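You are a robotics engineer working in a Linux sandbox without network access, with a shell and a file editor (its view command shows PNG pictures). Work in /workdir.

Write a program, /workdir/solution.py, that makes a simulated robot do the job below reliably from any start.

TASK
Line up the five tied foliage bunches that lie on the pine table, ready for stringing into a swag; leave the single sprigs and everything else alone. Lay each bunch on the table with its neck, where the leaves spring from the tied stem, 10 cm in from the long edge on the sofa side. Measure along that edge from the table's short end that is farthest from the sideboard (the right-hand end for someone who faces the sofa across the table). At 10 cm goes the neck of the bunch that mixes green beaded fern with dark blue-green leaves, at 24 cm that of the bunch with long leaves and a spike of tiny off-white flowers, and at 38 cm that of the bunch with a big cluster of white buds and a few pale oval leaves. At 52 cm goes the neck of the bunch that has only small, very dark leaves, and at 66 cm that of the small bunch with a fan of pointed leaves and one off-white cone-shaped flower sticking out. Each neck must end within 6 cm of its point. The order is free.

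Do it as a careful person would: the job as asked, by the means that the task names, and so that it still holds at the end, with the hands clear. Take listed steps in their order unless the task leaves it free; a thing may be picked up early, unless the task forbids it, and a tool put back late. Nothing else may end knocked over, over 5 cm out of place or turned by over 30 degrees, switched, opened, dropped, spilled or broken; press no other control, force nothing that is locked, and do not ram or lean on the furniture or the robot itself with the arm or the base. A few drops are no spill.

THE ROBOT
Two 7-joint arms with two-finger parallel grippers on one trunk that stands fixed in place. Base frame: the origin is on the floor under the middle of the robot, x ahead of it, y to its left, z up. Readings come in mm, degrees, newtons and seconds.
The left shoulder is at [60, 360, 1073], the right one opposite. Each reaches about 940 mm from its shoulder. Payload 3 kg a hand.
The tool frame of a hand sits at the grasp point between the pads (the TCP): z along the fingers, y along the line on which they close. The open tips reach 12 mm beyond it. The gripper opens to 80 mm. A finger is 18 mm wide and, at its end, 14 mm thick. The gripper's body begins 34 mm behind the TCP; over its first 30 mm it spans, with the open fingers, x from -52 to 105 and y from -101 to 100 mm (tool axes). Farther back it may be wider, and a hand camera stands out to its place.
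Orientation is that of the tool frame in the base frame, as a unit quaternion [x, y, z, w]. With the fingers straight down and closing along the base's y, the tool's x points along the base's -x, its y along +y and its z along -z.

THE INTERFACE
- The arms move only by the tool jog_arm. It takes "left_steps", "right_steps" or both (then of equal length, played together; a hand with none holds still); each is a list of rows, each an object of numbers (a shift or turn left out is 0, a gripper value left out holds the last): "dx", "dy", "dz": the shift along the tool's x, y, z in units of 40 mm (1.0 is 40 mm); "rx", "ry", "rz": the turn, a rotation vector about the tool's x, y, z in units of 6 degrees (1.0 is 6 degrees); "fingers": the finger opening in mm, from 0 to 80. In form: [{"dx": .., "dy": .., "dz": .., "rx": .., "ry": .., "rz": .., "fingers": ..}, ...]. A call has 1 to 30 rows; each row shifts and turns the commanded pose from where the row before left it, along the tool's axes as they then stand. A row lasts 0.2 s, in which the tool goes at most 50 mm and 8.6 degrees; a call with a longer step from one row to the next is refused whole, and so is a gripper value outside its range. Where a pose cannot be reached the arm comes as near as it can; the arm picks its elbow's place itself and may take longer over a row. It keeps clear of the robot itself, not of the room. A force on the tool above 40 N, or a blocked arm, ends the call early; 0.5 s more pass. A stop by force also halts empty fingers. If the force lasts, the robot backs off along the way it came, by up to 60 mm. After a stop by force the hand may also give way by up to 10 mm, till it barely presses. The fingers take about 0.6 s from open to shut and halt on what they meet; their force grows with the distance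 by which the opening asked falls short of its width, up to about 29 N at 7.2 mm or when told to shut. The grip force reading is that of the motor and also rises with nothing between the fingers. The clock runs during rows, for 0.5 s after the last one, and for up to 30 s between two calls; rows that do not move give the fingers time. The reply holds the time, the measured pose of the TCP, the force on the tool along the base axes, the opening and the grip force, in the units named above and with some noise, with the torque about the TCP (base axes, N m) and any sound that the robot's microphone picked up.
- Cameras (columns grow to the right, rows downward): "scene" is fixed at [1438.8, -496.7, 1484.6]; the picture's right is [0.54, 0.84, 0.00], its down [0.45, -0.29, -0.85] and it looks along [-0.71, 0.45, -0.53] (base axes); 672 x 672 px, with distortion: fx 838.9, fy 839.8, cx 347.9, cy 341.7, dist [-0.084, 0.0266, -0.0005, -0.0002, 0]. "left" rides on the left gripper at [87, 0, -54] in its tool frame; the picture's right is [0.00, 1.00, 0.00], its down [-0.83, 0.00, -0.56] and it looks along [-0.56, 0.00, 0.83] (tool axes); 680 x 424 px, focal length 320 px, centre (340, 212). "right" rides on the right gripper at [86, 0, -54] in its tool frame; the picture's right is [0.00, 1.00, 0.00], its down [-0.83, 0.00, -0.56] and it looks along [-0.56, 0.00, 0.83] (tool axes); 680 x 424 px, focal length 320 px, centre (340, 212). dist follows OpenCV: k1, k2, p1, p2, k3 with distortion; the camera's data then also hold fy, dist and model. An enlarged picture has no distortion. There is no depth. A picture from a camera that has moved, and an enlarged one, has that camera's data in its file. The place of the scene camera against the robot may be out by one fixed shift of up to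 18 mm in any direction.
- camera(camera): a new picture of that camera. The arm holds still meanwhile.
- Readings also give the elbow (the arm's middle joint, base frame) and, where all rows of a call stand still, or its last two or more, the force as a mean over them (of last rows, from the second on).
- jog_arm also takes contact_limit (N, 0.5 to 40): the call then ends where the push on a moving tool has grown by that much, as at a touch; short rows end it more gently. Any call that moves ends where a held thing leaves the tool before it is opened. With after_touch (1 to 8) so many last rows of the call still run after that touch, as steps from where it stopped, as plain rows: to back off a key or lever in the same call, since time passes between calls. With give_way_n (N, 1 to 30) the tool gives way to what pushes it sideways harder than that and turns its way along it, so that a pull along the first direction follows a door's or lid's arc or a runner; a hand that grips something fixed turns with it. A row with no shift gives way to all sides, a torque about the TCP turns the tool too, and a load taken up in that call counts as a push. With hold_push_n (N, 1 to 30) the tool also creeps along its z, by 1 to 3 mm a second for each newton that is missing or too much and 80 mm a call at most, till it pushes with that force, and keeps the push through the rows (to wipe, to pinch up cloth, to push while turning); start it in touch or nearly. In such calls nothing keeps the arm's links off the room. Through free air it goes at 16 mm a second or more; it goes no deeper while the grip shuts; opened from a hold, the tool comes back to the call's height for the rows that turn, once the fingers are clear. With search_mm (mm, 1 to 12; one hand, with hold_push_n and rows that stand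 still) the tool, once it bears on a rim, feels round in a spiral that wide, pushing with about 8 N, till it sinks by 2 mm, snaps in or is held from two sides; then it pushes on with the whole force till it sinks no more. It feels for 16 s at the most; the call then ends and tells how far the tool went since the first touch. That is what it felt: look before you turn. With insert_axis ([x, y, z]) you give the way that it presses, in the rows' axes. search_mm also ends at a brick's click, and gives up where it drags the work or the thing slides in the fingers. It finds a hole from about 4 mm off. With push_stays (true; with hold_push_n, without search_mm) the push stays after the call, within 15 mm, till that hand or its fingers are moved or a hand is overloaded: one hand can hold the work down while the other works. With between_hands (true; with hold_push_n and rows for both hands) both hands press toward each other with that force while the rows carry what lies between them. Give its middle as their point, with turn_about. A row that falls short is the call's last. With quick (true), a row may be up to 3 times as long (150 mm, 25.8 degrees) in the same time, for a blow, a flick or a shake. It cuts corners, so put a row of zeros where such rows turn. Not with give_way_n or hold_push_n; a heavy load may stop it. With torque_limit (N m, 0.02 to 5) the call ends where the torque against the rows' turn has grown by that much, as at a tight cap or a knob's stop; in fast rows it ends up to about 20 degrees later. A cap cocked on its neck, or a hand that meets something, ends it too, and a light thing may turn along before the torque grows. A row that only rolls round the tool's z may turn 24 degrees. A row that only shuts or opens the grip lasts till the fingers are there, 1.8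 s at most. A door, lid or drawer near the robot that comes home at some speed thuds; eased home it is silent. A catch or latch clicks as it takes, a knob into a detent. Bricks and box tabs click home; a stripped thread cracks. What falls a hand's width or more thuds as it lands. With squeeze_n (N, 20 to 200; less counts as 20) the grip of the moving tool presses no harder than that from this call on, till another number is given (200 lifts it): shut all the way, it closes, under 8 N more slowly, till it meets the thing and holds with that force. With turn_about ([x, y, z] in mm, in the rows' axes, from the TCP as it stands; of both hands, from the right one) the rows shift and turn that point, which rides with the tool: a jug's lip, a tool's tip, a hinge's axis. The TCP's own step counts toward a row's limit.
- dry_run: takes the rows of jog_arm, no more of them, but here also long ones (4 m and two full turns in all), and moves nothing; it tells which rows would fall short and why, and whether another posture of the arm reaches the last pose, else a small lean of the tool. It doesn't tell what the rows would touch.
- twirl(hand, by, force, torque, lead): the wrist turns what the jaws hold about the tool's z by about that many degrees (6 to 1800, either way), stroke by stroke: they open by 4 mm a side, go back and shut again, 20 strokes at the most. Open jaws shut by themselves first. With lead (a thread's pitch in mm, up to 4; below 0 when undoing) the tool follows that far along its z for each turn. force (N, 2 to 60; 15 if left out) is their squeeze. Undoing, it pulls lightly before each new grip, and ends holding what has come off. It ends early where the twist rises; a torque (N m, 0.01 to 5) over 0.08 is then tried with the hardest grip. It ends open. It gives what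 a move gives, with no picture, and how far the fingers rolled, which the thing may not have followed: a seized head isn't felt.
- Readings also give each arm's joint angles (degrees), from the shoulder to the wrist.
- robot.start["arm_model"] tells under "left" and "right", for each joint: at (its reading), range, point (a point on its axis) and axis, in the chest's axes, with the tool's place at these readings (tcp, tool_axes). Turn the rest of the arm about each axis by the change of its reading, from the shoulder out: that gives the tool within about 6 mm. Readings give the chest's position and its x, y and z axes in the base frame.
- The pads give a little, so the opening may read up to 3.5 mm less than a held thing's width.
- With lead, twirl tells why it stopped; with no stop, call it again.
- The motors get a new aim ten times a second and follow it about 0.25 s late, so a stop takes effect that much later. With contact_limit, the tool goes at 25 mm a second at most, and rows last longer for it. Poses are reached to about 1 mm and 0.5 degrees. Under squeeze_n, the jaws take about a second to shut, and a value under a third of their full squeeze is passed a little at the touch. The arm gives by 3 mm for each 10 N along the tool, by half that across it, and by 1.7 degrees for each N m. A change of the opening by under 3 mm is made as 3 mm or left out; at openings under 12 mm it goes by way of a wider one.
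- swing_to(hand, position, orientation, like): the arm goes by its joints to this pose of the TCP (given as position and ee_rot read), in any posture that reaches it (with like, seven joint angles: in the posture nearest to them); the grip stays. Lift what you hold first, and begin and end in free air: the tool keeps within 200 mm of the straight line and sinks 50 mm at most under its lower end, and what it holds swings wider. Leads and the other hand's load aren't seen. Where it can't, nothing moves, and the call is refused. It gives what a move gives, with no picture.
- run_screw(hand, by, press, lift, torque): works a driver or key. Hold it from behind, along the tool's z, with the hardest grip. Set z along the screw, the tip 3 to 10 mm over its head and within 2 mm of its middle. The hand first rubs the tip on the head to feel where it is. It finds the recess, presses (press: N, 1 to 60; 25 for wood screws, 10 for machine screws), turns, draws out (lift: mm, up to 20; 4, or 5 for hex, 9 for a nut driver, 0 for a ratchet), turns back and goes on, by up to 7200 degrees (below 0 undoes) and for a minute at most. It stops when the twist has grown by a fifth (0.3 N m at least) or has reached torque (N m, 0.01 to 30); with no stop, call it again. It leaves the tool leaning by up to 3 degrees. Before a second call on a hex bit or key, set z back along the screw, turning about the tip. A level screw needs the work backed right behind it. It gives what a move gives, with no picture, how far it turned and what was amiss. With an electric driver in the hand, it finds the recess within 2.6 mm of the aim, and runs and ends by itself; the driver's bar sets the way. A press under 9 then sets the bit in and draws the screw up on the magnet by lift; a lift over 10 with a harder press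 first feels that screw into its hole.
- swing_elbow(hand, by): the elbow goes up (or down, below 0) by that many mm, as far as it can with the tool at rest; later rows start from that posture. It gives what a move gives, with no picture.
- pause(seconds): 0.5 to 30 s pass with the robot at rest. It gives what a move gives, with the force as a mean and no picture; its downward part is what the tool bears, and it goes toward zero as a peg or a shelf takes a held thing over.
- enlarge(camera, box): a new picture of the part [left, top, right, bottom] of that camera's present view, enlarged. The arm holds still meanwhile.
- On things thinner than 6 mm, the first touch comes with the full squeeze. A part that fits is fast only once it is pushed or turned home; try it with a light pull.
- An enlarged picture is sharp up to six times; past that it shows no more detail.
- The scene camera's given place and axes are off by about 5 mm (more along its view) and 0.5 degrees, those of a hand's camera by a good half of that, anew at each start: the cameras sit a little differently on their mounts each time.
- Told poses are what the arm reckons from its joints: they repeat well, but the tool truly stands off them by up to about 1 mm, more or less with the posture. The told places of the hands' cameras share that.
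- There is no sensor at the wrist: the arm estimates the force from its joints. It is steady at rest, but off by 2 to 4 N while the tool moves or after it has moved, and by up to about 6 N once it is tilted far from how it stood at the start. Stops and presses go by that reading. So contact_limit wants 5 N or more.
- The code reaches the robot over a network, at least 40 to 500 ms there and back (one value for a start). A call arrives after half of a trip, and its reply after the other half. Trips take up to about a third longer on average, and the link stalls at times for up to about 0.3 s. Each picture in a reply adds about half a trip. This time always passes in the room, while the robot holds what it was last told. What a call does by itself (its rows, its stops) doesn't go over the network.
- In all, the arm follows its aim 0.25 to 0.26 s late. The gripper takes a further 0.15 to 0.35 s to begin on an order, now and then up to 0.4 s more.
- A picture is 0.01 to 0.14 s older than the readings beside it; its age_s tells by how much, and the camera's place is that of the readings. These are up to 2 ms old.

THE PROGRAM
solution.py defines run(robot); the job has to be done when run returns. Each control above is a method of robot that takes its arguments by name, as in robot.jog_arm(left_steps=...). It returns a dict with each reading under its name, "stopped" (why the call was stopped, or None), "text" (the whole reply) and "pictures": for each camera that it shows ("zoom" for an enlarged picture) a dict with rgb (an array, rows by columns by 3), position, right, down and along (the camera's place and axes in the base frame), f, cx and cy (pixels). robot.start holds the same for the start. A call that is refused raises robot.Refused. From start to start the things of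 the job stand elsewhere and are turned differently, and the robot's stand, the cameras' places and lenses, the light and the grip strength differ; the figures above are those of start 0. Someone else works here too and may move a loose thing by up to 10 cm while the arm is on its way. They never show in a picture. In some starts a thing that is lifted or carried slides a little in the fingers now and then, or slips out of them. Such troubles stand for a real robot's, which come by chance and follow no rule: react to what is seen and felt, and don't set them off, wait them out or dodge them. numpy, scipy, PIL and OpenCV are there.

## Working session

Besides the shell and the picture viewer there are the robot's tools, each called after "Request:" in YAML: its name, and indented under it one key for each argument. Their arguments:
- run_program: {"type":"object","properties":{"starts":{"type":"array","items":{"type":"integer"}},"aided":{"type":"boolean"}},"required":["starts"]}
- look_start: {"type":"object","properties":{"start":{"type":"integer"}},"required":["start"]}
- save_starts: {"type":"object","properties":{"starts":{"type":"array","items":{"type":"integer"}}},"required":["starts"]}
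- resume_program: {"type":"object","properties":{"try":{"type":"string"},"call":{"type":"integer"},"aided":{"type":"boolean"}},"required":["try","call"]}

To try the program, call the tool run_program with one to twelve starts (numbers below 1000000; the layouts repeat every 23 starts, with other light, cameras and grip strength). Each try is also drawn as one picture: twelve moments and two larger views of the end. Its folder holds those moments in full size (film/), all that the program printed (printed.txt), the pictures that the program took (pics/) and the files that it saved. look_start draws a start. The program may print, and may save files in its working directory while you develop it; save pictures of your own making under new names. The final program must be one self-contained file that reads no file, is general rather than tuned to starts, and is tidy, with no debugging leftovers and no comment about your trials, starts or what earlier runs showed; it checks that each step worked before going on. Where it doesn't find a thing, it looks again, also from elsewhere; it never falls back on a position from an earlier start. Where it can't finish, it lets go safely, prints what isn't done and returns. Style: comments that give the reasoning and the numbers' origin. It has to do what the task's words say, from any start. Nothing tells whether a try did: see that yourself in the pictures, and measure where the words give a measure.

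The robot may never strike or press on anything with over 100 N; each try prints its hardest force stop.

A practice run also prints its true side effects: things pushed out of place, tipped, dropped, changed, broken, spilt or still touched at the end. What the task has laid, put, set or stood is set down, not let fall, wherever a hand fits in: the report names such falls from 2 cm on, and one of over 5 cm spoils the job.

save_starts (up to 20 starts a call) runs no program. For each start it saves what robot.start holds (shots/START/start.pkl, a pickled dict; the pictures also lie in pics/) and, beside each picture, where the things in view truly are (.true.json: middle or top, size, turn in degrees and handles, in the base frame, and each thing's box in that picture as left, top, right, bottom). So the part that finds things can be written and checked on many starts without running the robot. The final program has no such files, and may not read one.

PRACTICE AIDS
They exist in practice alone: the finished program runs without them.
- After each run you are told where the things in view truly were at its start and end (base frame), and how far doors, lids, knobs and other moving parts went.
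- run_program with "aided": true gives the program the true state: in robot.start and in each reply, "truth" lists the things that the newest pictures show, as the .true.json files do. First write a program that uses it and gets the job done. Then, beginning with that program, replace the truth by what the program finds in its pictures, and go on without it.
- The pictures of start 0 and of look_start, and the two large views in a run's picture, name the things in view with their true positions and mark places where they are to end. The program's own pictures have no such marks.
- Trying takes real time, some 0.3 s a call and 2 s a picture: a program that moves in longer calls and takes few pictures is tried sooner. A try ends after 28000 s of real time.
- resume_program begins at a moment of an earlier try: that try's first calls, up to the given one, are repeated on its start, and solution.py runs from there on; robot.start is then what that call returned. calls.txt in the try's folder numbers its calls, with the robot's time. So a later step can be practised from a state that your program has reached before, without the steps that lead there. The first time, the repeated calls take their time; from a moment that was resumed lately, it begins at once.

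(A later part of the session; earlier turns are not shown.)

View /workdir/dev/m1.png

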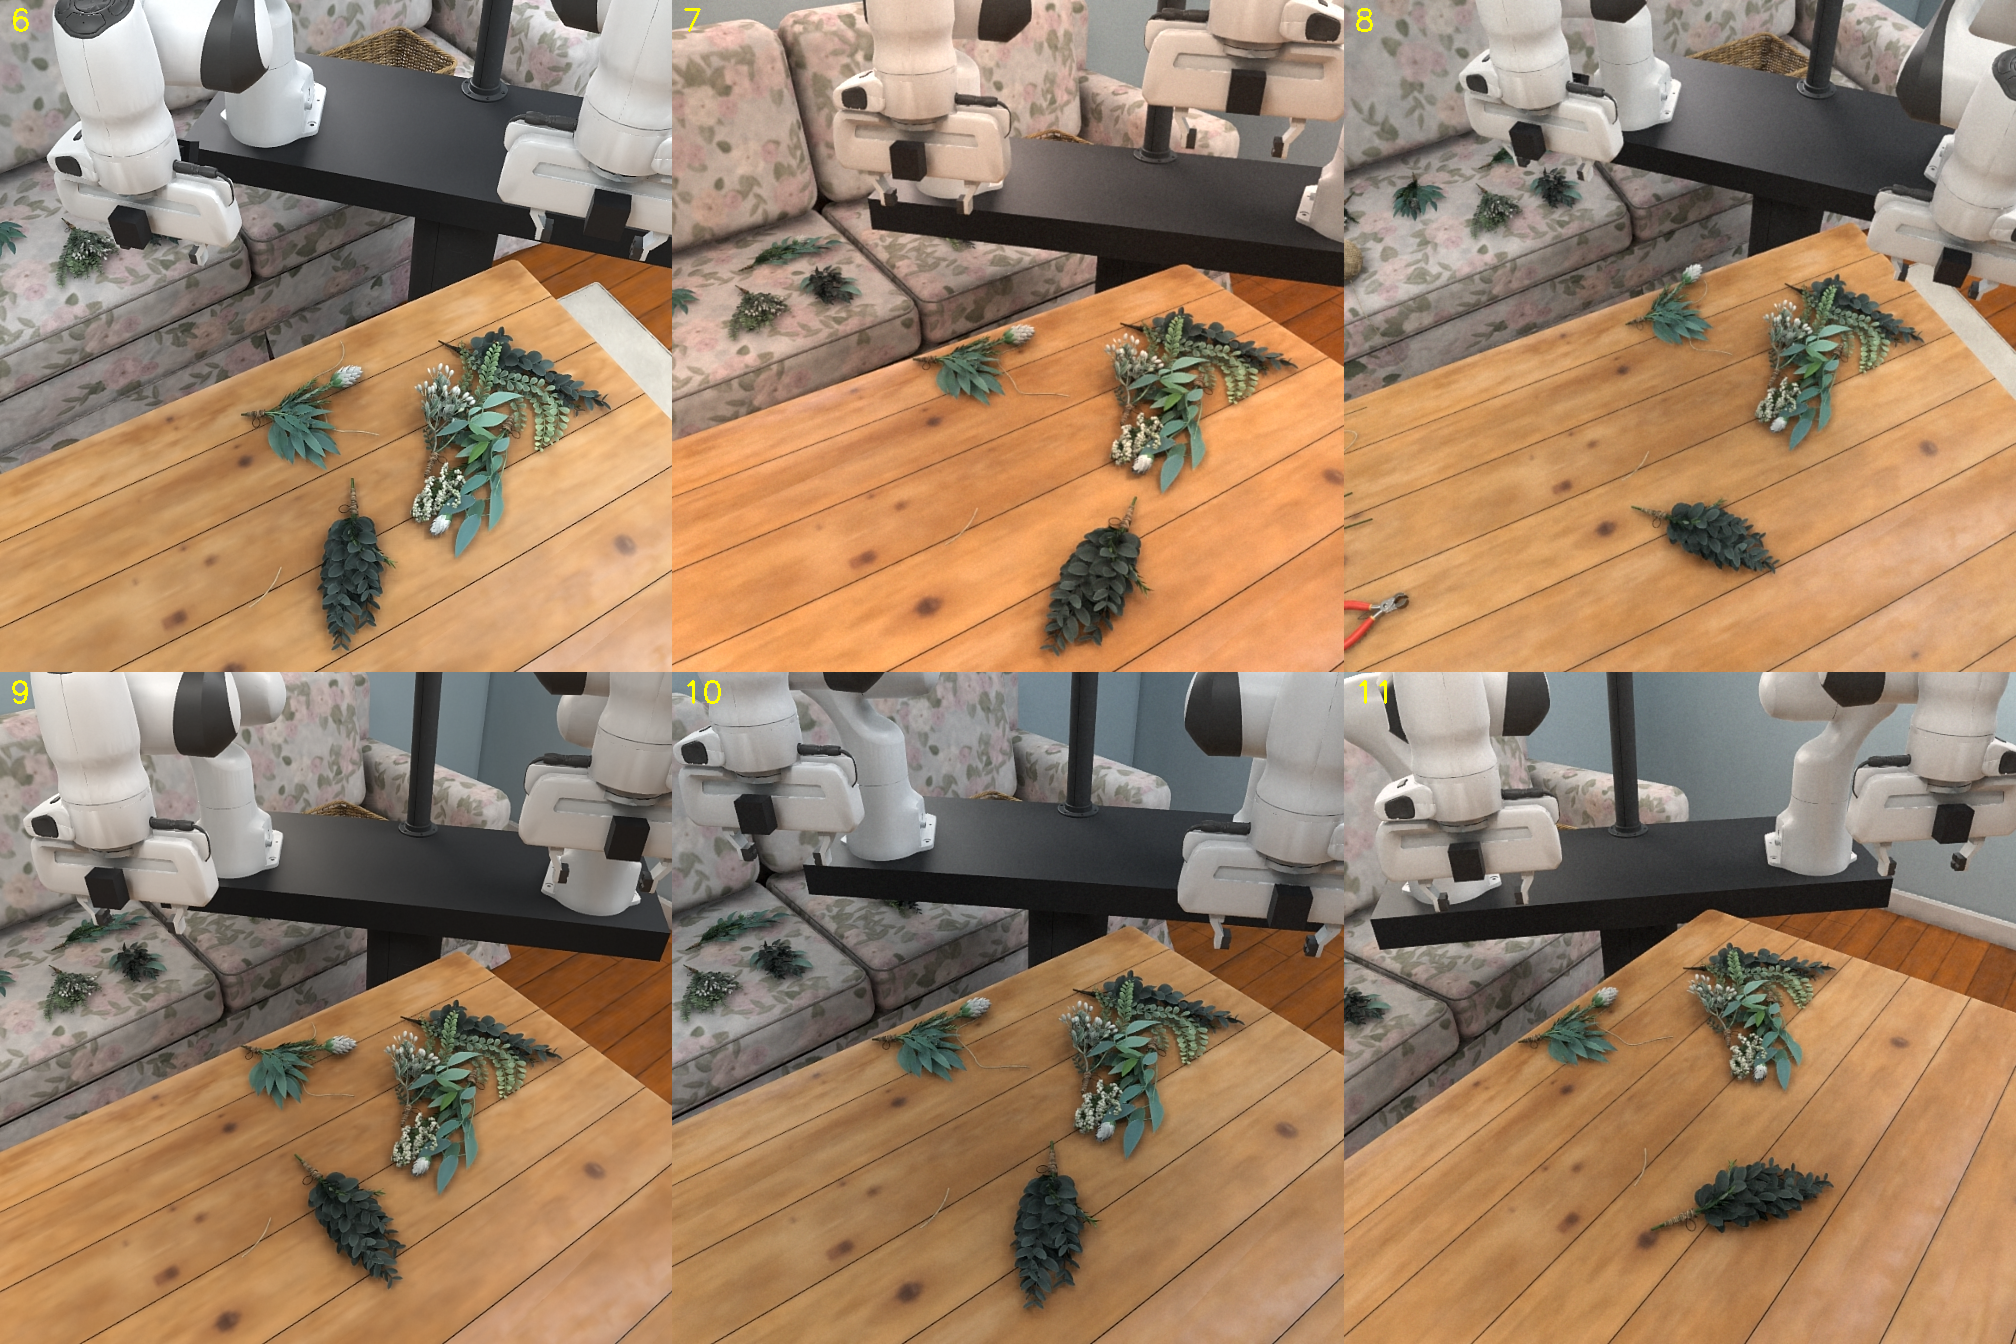

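View /workdir/dev/m2.png

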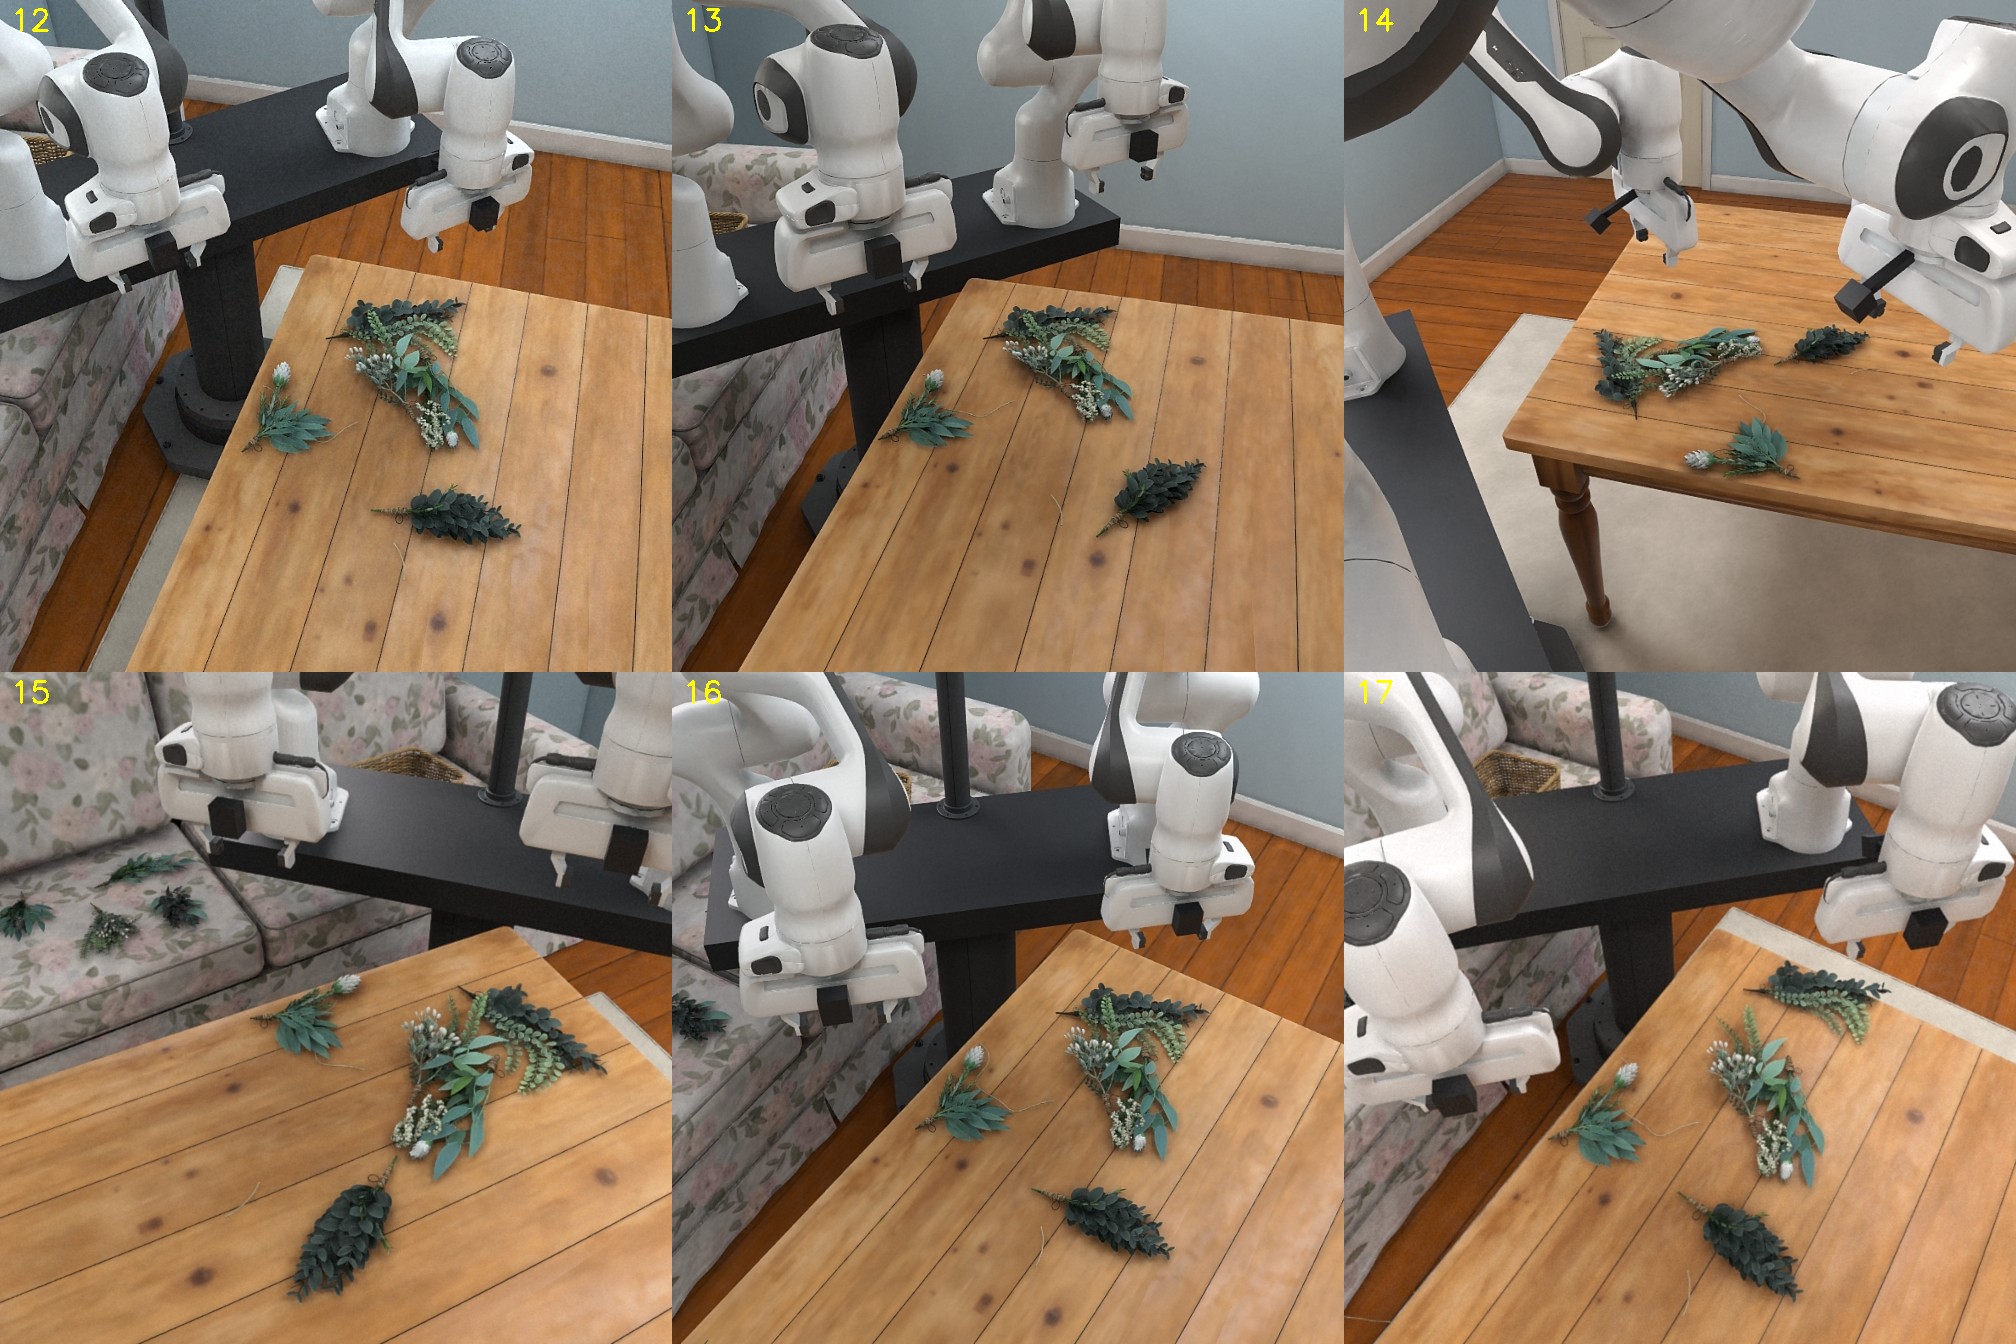

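View /workdir/dev/m3.png

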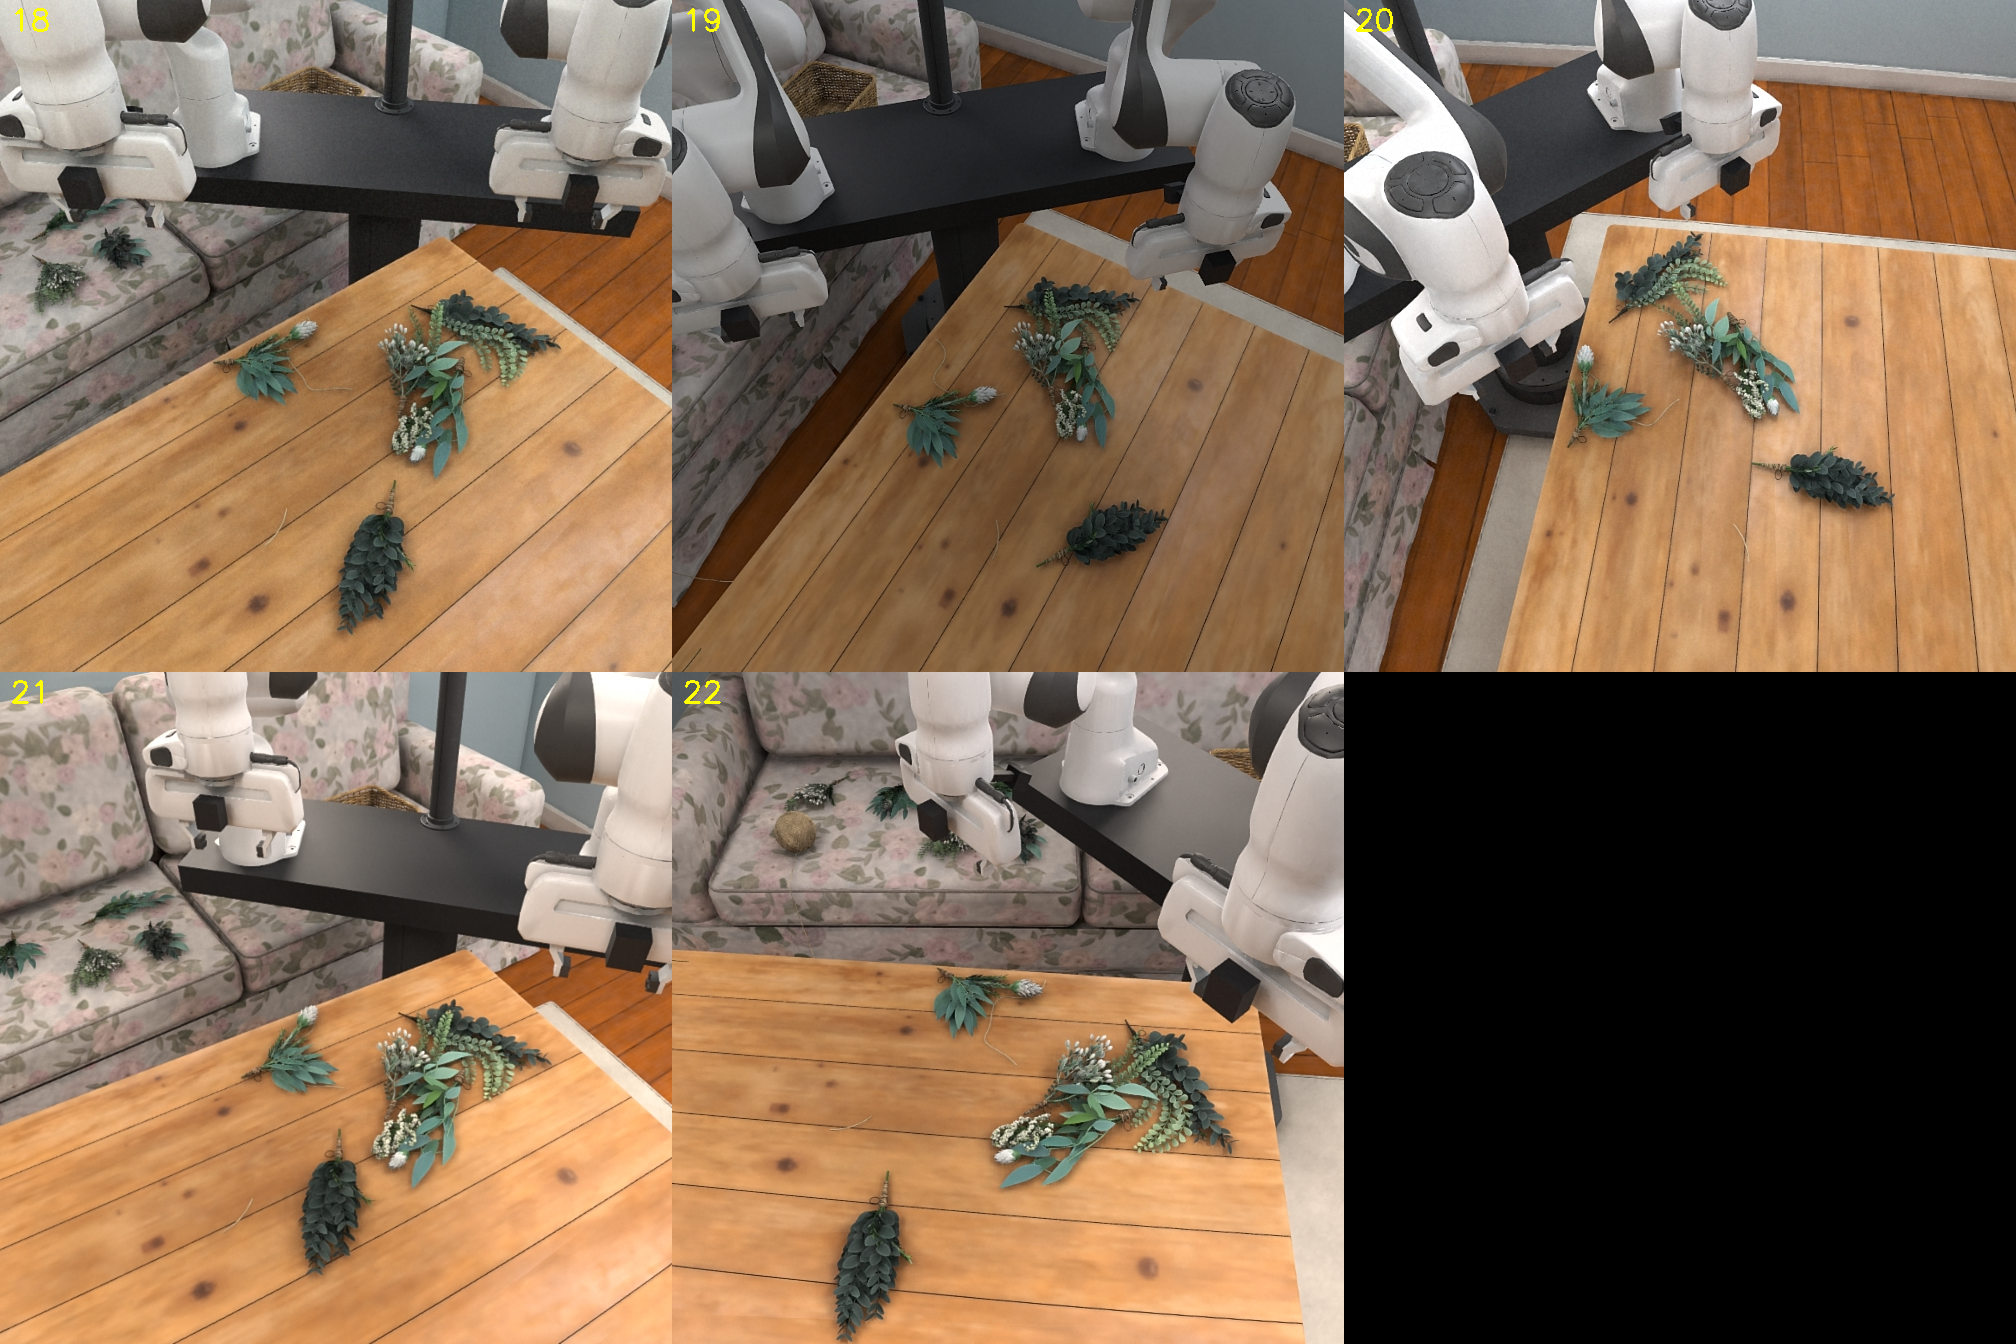

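```bash
cd /workdir && cat > solution.py <<'E'
import numpy as np, pickle, json, time
from scipy.spatial.transform import Rotation as Rot
def pose(r,h): return np.array(r[h+'_position']), Rot.from_quat(r[h+'_ee_rot'])
def down(yaw,tilt=0):
    return Rot.from_euler('z',yaw,degrees=True)*Rot.from_quat([0,1,0,0])*Rot.from_euler('y',tilt,degrees=True)
def rows(p0,R0,p1,R1,step=45,ang=8,f=None):
    rv=(R0.inv()*R1).as_rotvec()
    n=int(max(1,np.ceil(np.linalg.norm(p1-p0)/step),np.ceil(np.degrees(np.linalg.norm(rv))/ang)))
    out=[]
    for i in range(n):
        R=R0*Rot.from_rotvec(rv*i/n)
        d=R.inv().apply((p1-p0)/n)/40; w=np.degrees(rv/n)/6
        out.append(dict(dx=d[0],dy=d[1],dz=d[2],rx=w[0],ry=w[1],rz=w[2]))
        if f is not None: out[-1]['fingers']=f
    return out
def run(robot):
    r=robot.start; log=[]
    def go(h,p,R,**k):
        nonlocal r
        r=robot.jog_arm(**{h+'_steps':rows(*pose(r,h),np.array(p,float),R,**k)})
        print(r['text'], list(r['pictures']), list(r.keys()))
    def shot(h,box=None):
        t=time.time()
        q=robot.camera(camera=h) if box is None else robot.enlarge(camera=h,box=box)
        print(q['text'],{c:{a:(b.shape if a=='rgb' else b) for a,b in p.items()} for c,p in q['pictures'].items()}, time.time()-t)
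        log.append(q)
    go('right',[500,-420,1050],down(0))
    go('left',[560,150,1050],down(0,34))
    shot('left')
    shot('left',[170,60,510,272])
    shot('left',[240,100,440,300])
    shot('scene')
    go('left',[560,150,900],down(0,34))
    shot('left')
    shot('left',[170,60,510,272])
    pickle.dump(log,open('log.pkl','wb'))
E
```

```text
(no output)
```

Request:
run_program:
  starts: [2]
  aided: true

```text
start 2: the program ran to its end; ended at 7 s after 9 calls; force stops 0; side effects: none; picture: runs/003_start2/film.png
truly, at the start (base frame, mm): white hop bunch middle [533.0, -194.0, 725.0], turned 135.0 degrees; pine table top [894.0, -130.0, 720.0], turned 135.0 degrees; dark eucalyptus bunch middle [790.0, 37.0, 734.0], turned 132.0 degrees; white bud bunch middle [539.0, 84.0, 729.0], turned 136.0 degrees; trailing fern bunch middle [362.0, 197.0, 725.0], turned 139.0 degrees; white heather bunch middle [530.0, 133.0, 727.0], turned 135.0 degrees; willow leaf spray of the white heather bunch middle [614.0, 131.0, 728.0], turned to -0.2 degrees (shut 0.0, open 30.0); leaf rosette of the white heather bunch middle [543.0, 124.0, 730.0], turned to -0.8 degrees (shut 0.0, open 30.0); sage leaf spray of the white bud bunch middle [504.0, 116.0, 736.0], turned to -0.3 degrees (shut 0.0, open 30.0); main spray of the white heather bunch middle [617.0, 91.0, 729.0], turned to -0.3 degrees (shut 0.0, open 30.0); white bud spray of the white bud bunch middle [493.0, 67.0, 739.0], turned to -4.7 degrees (shut 0.0, open 30.0); main spray of the white bud bunch middle [447.0, 99.0, 729.0], turned to 1.7 degrees (shut 0.0, open 30.0); willow leaf spray of the white hop bunch middle [542.0, -136.0, 730.0], turned to -0.0 degrees (shut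 0.0, open 30.0); main spray of the white hop bunch middle [547.0, -140.0, 724.0], turned to 0.4 degrees (shut 0.0, open 30.0); main spray of the trailing fern bunch middle [416.0, 279.0, 724.0], turned to 0.9 degrees (shut 0.0, open 30.0); bead fern spray of the trailing fern bunch middle [397.0, 267.0, 728.0], turned to -0.5 degrees (shut 0.0, open 30.0)
truly, at the end (base frame, mm): white hop bunch middle [533.0, -194.0, 725.0], turned 135.0 degrees; pine table top [894.0, -130.0, 720.0], turned 135.0 degrees; dark eucalyptus bunch middle [790.0, 37.0, 734.0], turned 132.0 degrees; white bud bunch middle [539.0, 84.0, 729.0], turned 136.0 degrees; trailing fern bunch middle [362.0, 197.0, 725.0], turned 139.0 degrees; white heather bunch middle [530.0, 133.0, 727.0], turned 135.0 degrees; leaf rosette of the white heather bunch middle [543.0, 124.0, 730.0], turned to -0.8 degrees (shut 0.0, open 30.0); sage leaf spray of the white bud bunch middle [504.0, 116.0, 736.0], turned to -0.3 degrees (shut 0.0, open 30.0); willow leaf spray of the white heather bunch middle [614.0, 131.0, 728.0], turned to -0.2 degrees (shut 0.0, open 30.0); main spray of the white heather bunch middle [617.0, 91.0, 729.0], turned to -0.3 degrees (shut 0.0, open 30.0); white bud spray of the white bud bunch middle [493.0, 67.0, 739.0], turned to -4.7 degrees (shut 0.0, open 30.0); main spray of the white bud bunch middle [447.0, 99.0, 729.0], turned to 1.7 degrees (shut 0.0, open 30.0); main spray of the trailing fern bunch middle [416.0, 279.0, 724.0], turned to 0.9 degrees (shut 0.0, open 30.0); bead fern spray of the trailing fern bunch middle [397.0, 267.0, 728.0], turned to -0.5 degrees (shut 0.0, open 30.0); dark eucalyptus spray of the trailing fern bunch middle [362.0, 273.0, 732.0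], turned to 1.7 degrees (shut 0.0, open 30.0); short piece of twine middle [512.0, -73.0, 721.0]
truly, parts that move: willow leaf spray of the white heather bunch turns from 0 (shut) to 30 (open) degrees: -0.2 at the start, -0.2 to -0.2 on the way, -0.2 at the end; leaf rosette of the white heather bunch turns from 0 (shut) to 30 (open) degrees: -0.8 at the start, -0.8 to -0.8 on the way, -0.8 at the end; sage leaf spray of the white bud bunch turns from 0 (shut) to 30 (open) degrees: -0.3 at the start, -0.3 to -0.3 on the way, -0.3 at the end; main spray of the white heather bunch turns from 0 (shut) to 30 (open) degrees: -0.3 at the start, -0.3 to -0.3 on the way, -0.3 at the end; white bud spray of the white bud bunch turns from 0 (shut) to 30 (open) degrees: -4.7 at the start, -4.7 to -4.7 on the way, -4.7 at the end; main spray of the white bud bunch turns from 0 (shut) to 30 (open) degrees: 1.7 at the start, 1.7 to 1.7 on the way, 1.7 at the end; willow leaf spray of the white hop bunch turns from 0 (shut) to 30 (open) degrees: -0 at the start, -0 to -0 on the way, -0 at the end; main spray of the white hop bunch turns from 0 (shut) to 30 (open) degrees: 0.4 at the start, 0.4 to 0.4 on the way, 0.4 at the end
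717895508
2.12 times; it has an f, cx and cy of its own {'zoom': {'position': array([ 518.2,  149.3, 1143.4]), 'right': array([0.0017, 1.    , 0.0035]), 'down': array([ 1.    , -0.0017,  0.0066]), 'along': array([ 0.0066,  0.0035, -1.    ]), 'f': 677.6, 'cx': 340.0, 'cy': 237.4, 'age_s': 0.048, 'rgb': (424, 680, 3)}} 1.2552051544189453
taken {'scene': {'position': array([1031.6, -409.6, 1343. ]), 'right': array([0.6542, 0.7563, 0.    ]), 'down': array([ 0.4768, -0.4124, -0.7763]), 'along': array([-0.5871,  0.5078, -0.6304]), 'f': 680.0, 'cx': 347.9, 'cy': 341.7, 'fy': 680.7, 'dist': array([-0.084 ,  0.0266, -0.0005, -0.0002,  0.    ]), 'model': 'radial', 'age_s': 0.064, 'rgb': (672, 672, 3)}} 1.732111930847168
t: 6.5
left_position: [559.5, 149.7, 899.9]
left_ee_rot: [0.001, 0.956, -0.001, -0.294]
left_force: [-1.4, -0.5, -0.3]
left_moment: [0.05, -0.07, 0.01]
left_grip_width: 80.2
left_finger_force: 0.2
left_joint angles: [11.9, 30.6, 8.2, 100.1, 7.2, 82.1, 16.9]
left_elbow: [284.0, 300.9, 1304.2]
right_position: [500.8, -420.4, 1050.0]
right_ee_rot: [0.0, 1.0, 0.0, -0.001]
right_force: [-0.3, 1.6, 0.4]
right_moment: [0.0, -0.14, 0.25]
right_grip_width: 80.2
right_finger_force: 0.0
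right_joint angles: [-1.5, -16.3, -6.0, 139.6, -2.0, 56.7, -6.2]
right_elbow: [50.1, -368.0, 1399.2]
left joints allow a turn about the tool's z of: [270.0, -110.0]
chest position: [-0.3, 0.2, 1073.1]
chest axes: [[1.0, 0.0, 0.0002], [0.0, 1.0, 0.0], [-0.0002, 0.0, 1.0]] [] ['stopped', 'text', 't', 'left_position', 'left_ee_rot', 'left_force', 'left_moment', 'left_grip_width', 'left_finger_force', 'left_joint angles', 'left_elbow', 'right_position', 'right_ee_rot', 'right_force', 'right_moment', 'right_grip_width', 'right_finger_force', 'right_joint angles', 'right_elbow', "left joints allow a turn about the tool's z of", 'chest position', 'chest axes', 'truth', 'pictures']
taken {'left': {'position': array([518.3, 150.1, 992. ]), 'right': array([ 0.0018,  1.    , -0.003 ]), 'down': array([ 1.    , -0.0018,  0.0011]), 'along': array([ 0.0011, -0.003 , -1.    ]), 'f': 319.6, 'cx': 340.0, 'cy': 212.0, 'age_s': 0.042, 'rgb': (424, 680, 3)}} 1.1212069988250732
2.00 times; it has an f, cx and cy of its own {'zoom': {'position': array([518.1, 149.7, 993. ]), 'right': array([ 0.0015,  1.    , -0.0031]), 'down': array([ 1.    , -0.0015,  0.0025]), 'along': array([ 0.0025, -0.0031, -1.    ]), 'f': 639.2, 'cx': 340.0, 'cy': 304.0, 'age_s': 0.034, 'rgb': (424, 680, 3)}} 1.1389739513397217
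```

```bash
cd /workdir && ls -R runs/003_start2 | head -60; cat runs/003_start2/calls.txt; head -c 1500 runs/003_start2/printed.txt
```

```text
runs/003_start2:
calls.txt
film
film.png
log.pkl
pics
printed.txt
solution.py

runs/003_start2/film:
00_0s.png
01_0s.png
02_0s.png
03_5s.png
04_5s.png
05_5s.png
06_5s.png
07_5s.png
08_5s.png
09_7s.png
10_7s.png
11_7s.png

runs/003_start2/pics:
000_left.json
000_left.png
000_right.json
000_right.png
000_scene.json
000_scene.png
003_left.json
003_left.png
004_zoom.json
004_zoom.png
005_zoom.json
005_zoom.png
006_scene.json
006_scene.png
008_left.json
008_left.png
009_zoom.json
009_zoom.png
1 2.2 s jog_arm
2 4.0 s jog_arm
3 4.1 s camera
4 4.4 s enlarge
5 4.6 s enlarge
6 4.9 s camera
7 6.5 s jog_arm
8 6.6 s camera
9 6.9 s enlarge
t: 2.2
left_position: [582.7, 175.0, 995.1]
left_ee_rot: [0.0, 1.0, 0.0, 0.0]
left_force: [2.5, 1.8, -2.9]
left_moment: [-0.42, 0.18, -0.02]
left_grip_width: 80.2
left_finger_force: 0.0
left_joint angles: [12.2, 6.1, 7.4, 122.8, -1.0, 51.2, 20.2]
left_elbow: [170.0, 324.9, 1377.8]
right_position: [501.2, -420.2, 1050.0]
right_ee_rot: [0.0, 1.0, 0.0, -0.001]
right_force: [-0.3, 2.2, 1.0]
right_moment: [-0.27, 0.04, 0.18]
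right_grip_width: 80.2
right_finger_force: 0.0
right_joint angles: [-1.5, -16.2, -6.0, 139.5, -2.0, 56.7, -6.2]
right_elbow: [50.1, -368.0, 1399.2]
right joints allow a turn about the tool's z of: [130.0, -210.0]
chest position: [-0.1, 0.2, 1073.1]
chest axes: [[1.0, -0.0001, -0.0001], [0.0001, 1.0, 0.0], [0.0001, 0.0, 1.0]] [] ['stopped', 'text', 't', 'left_position', 'left_ee_rot', 'left_force', 'left_moment', 'left_grip_width', 'left_finger_force', 'left_joint angles', 'left_elbow', 'right_position', 'right_ee_rot', 'right_force', 'right_moment', 'right_grip_width', 'right_finger_force', 'right_joint angles', 'right_elbow', "right joints allow a turn about the tool's z of", 'chest position', 'chest axes', 'truth', 'pictures']
t: 4.0
left_position: [559.8, 149.8, 1050.3]
left_ee_rot: [0.001, 0.957, 0.002, -0.291]
left_force: [-2.3, -0.4, -1.8]
left_moment: [-0.07, -0.08, -0.39]
left_grip_width: 80.2
left_finger_force: 0.1
left_joint angles: [11.4, 20.9, 8.7, 91.8, 7.9, 99.5, 19.4]
left_elbow: [243.1, 310.1, 1338.9]
right_position: [500.8, -420.3, 1050.1]
rig
```

View /workdir/runs/003_start2/pics/003_left.png

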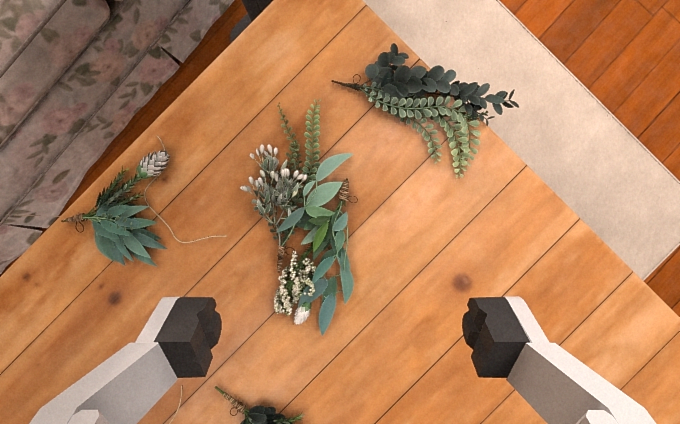

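```bash
cd /workdir && python3 -c "
import cv2
a=cv2.imread('runs/003_start2/pics/009_zoom.png'); cv2.imwrite('dev/a.png',cv2.resize(a,None,fx=2,fy=2,interpolation=cv2.INTER_CUBIC))"
```

```text
(no output)
```

View /workdir/dev/a.png

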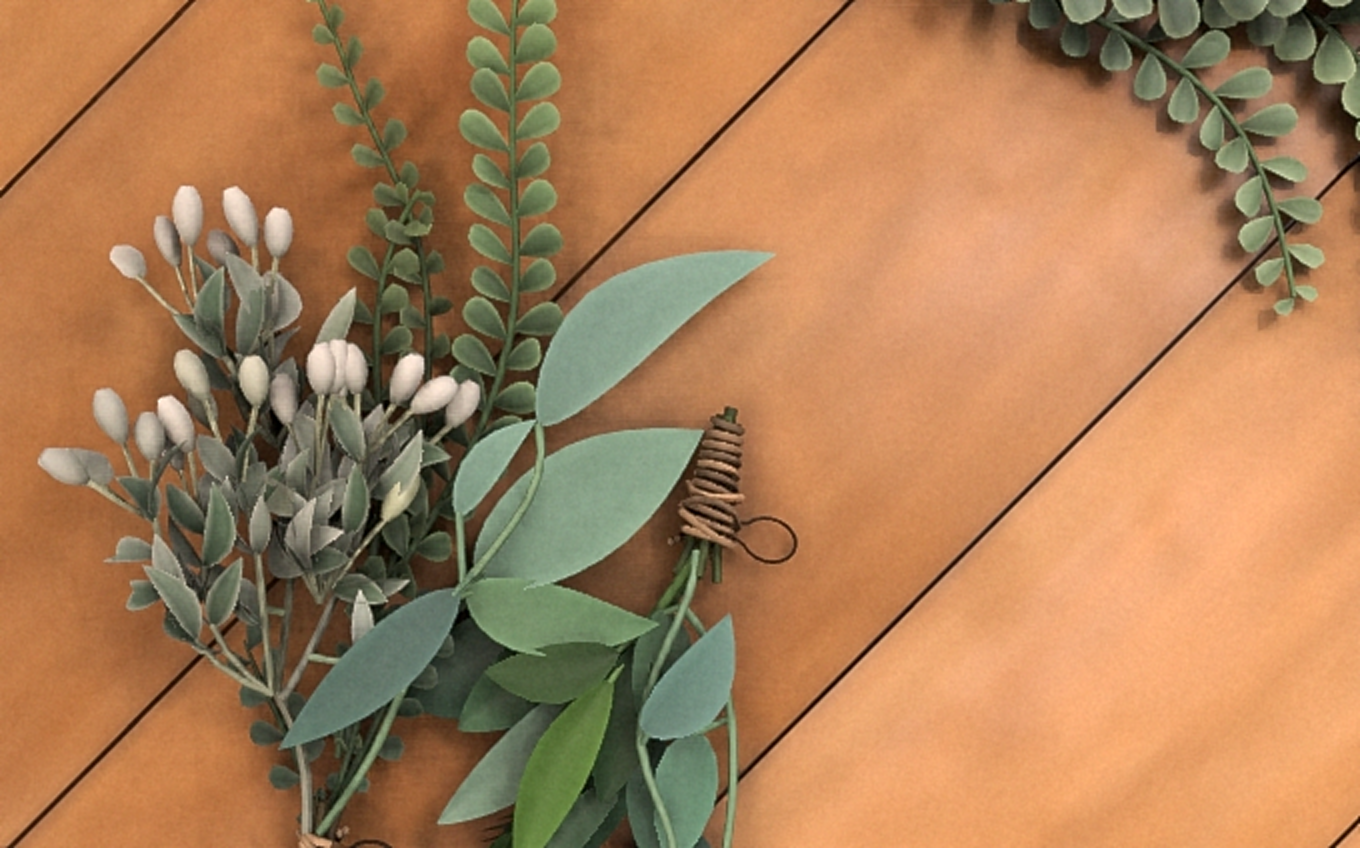

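View /workdir/runs/003_start2/film.png

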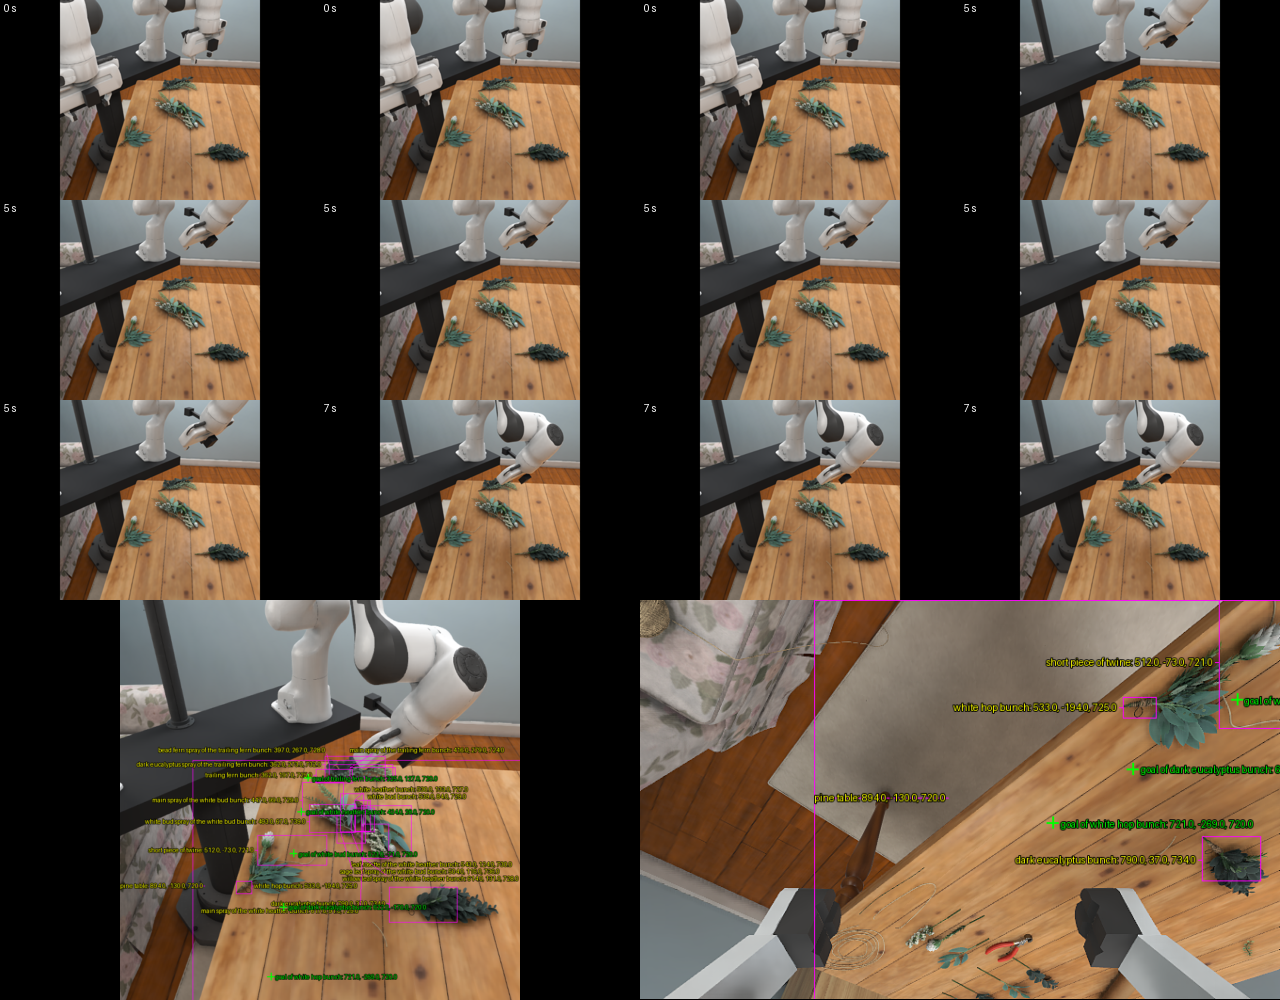

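```bash
cd /workdir && cat > solution.py <<'E'
import numpy as np, pickle, json, time
from scipy.spatial.transform import Rotation as Rot
def pose(r,h): return np.array(r[h+'_position']), Rot.from_quat(r[h+'_ee_rot'])
def down(yaw,tilt=0):
    return Rot.from_euler('z',yaw,degrees=True)*Rot.from_quat([0,1,0,0])*Rot.from_euler('y',tilt,degrees=True)
def rows(p0,R0,p1,R1,step=45,ang=8,f=None):
    rv=(R0.inv()*R1).as_rotvec()
    n=int(max(1,np.ceil(np.linalg.norm(p1-p0)/step),np.ceil(np.degrees(np.linalg.norm(rv))/ang)))
    out=[]
    for i in range(n):
        R=R0*Rot.from_rotvec(rv*i/n)
        d=R.inv().apply((p1-p0)/n)/40; w=np.degrees(rv/n)/6
        out.append(dict(dx=d[0],dy=d[1],dz=d[2],rx=w[0],ry=w[1],rz=w[2]))
        if f is not None: out[-1]['fingers']=f
    return out
def run(robot):
    r=robot.start; log=[]
    def go(h,p,R,opt={},**k):
        nonlocal r
        r=robot.jog_arm(**{h+'_steps':rows(*pose(r,h),np.array(p,float),R,**k)},**opt)
        print(r['t'],h,p,r[h+'_position'],r[h+'_force'],r[h+'_grip_width'],r['stopped'])
    def shot(h,box=None):
        q=robot.camera(camera=h) if box is None else robot.enlarge(camera=h,box=box)
        log.append(q)
    def tiles(h):
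        shot(h)
        for b in ([200,37,480,212],[200,212,480,387]): shot(h,b)
    go('right',[400,-480,1050],down(0))
    for x,y in [(540,110),(390,250),(780,50)]:
        go('left',[x+41,y,1020],down(0,34)); tiles('left')
    go('left',[400,480,1050],down(0))
    go('right',[520+41,-130,1020],down(0,34)); tiles('right')
    go('right',[700,-200,760],down(0),f=0)
    shot('right')
    go('right',[700,-200,724],down(0),step=2,opt=dict(contact_limit=6))
    print(r['text'])
    print(robot.pause(seconds=0.5)['text'])
    r=robot.jog_arm(right_steps=[dict(dz=-0.25)]); print(r['text'])
    r=robot.jog_arm(right_steps=[dict(fingers=30)]); print(r['text'])
    shot('right'); shot('scene')
    print(robot.dry_run(right_steps=[dict(dx=-3),dict(dx=-3),dict(rz=30)]))
    go('right',[700,-200,900],down(0),f=80)
    pickle.dump(log,open('log.pkl','wb'))
E
```

```text
(no output)
```

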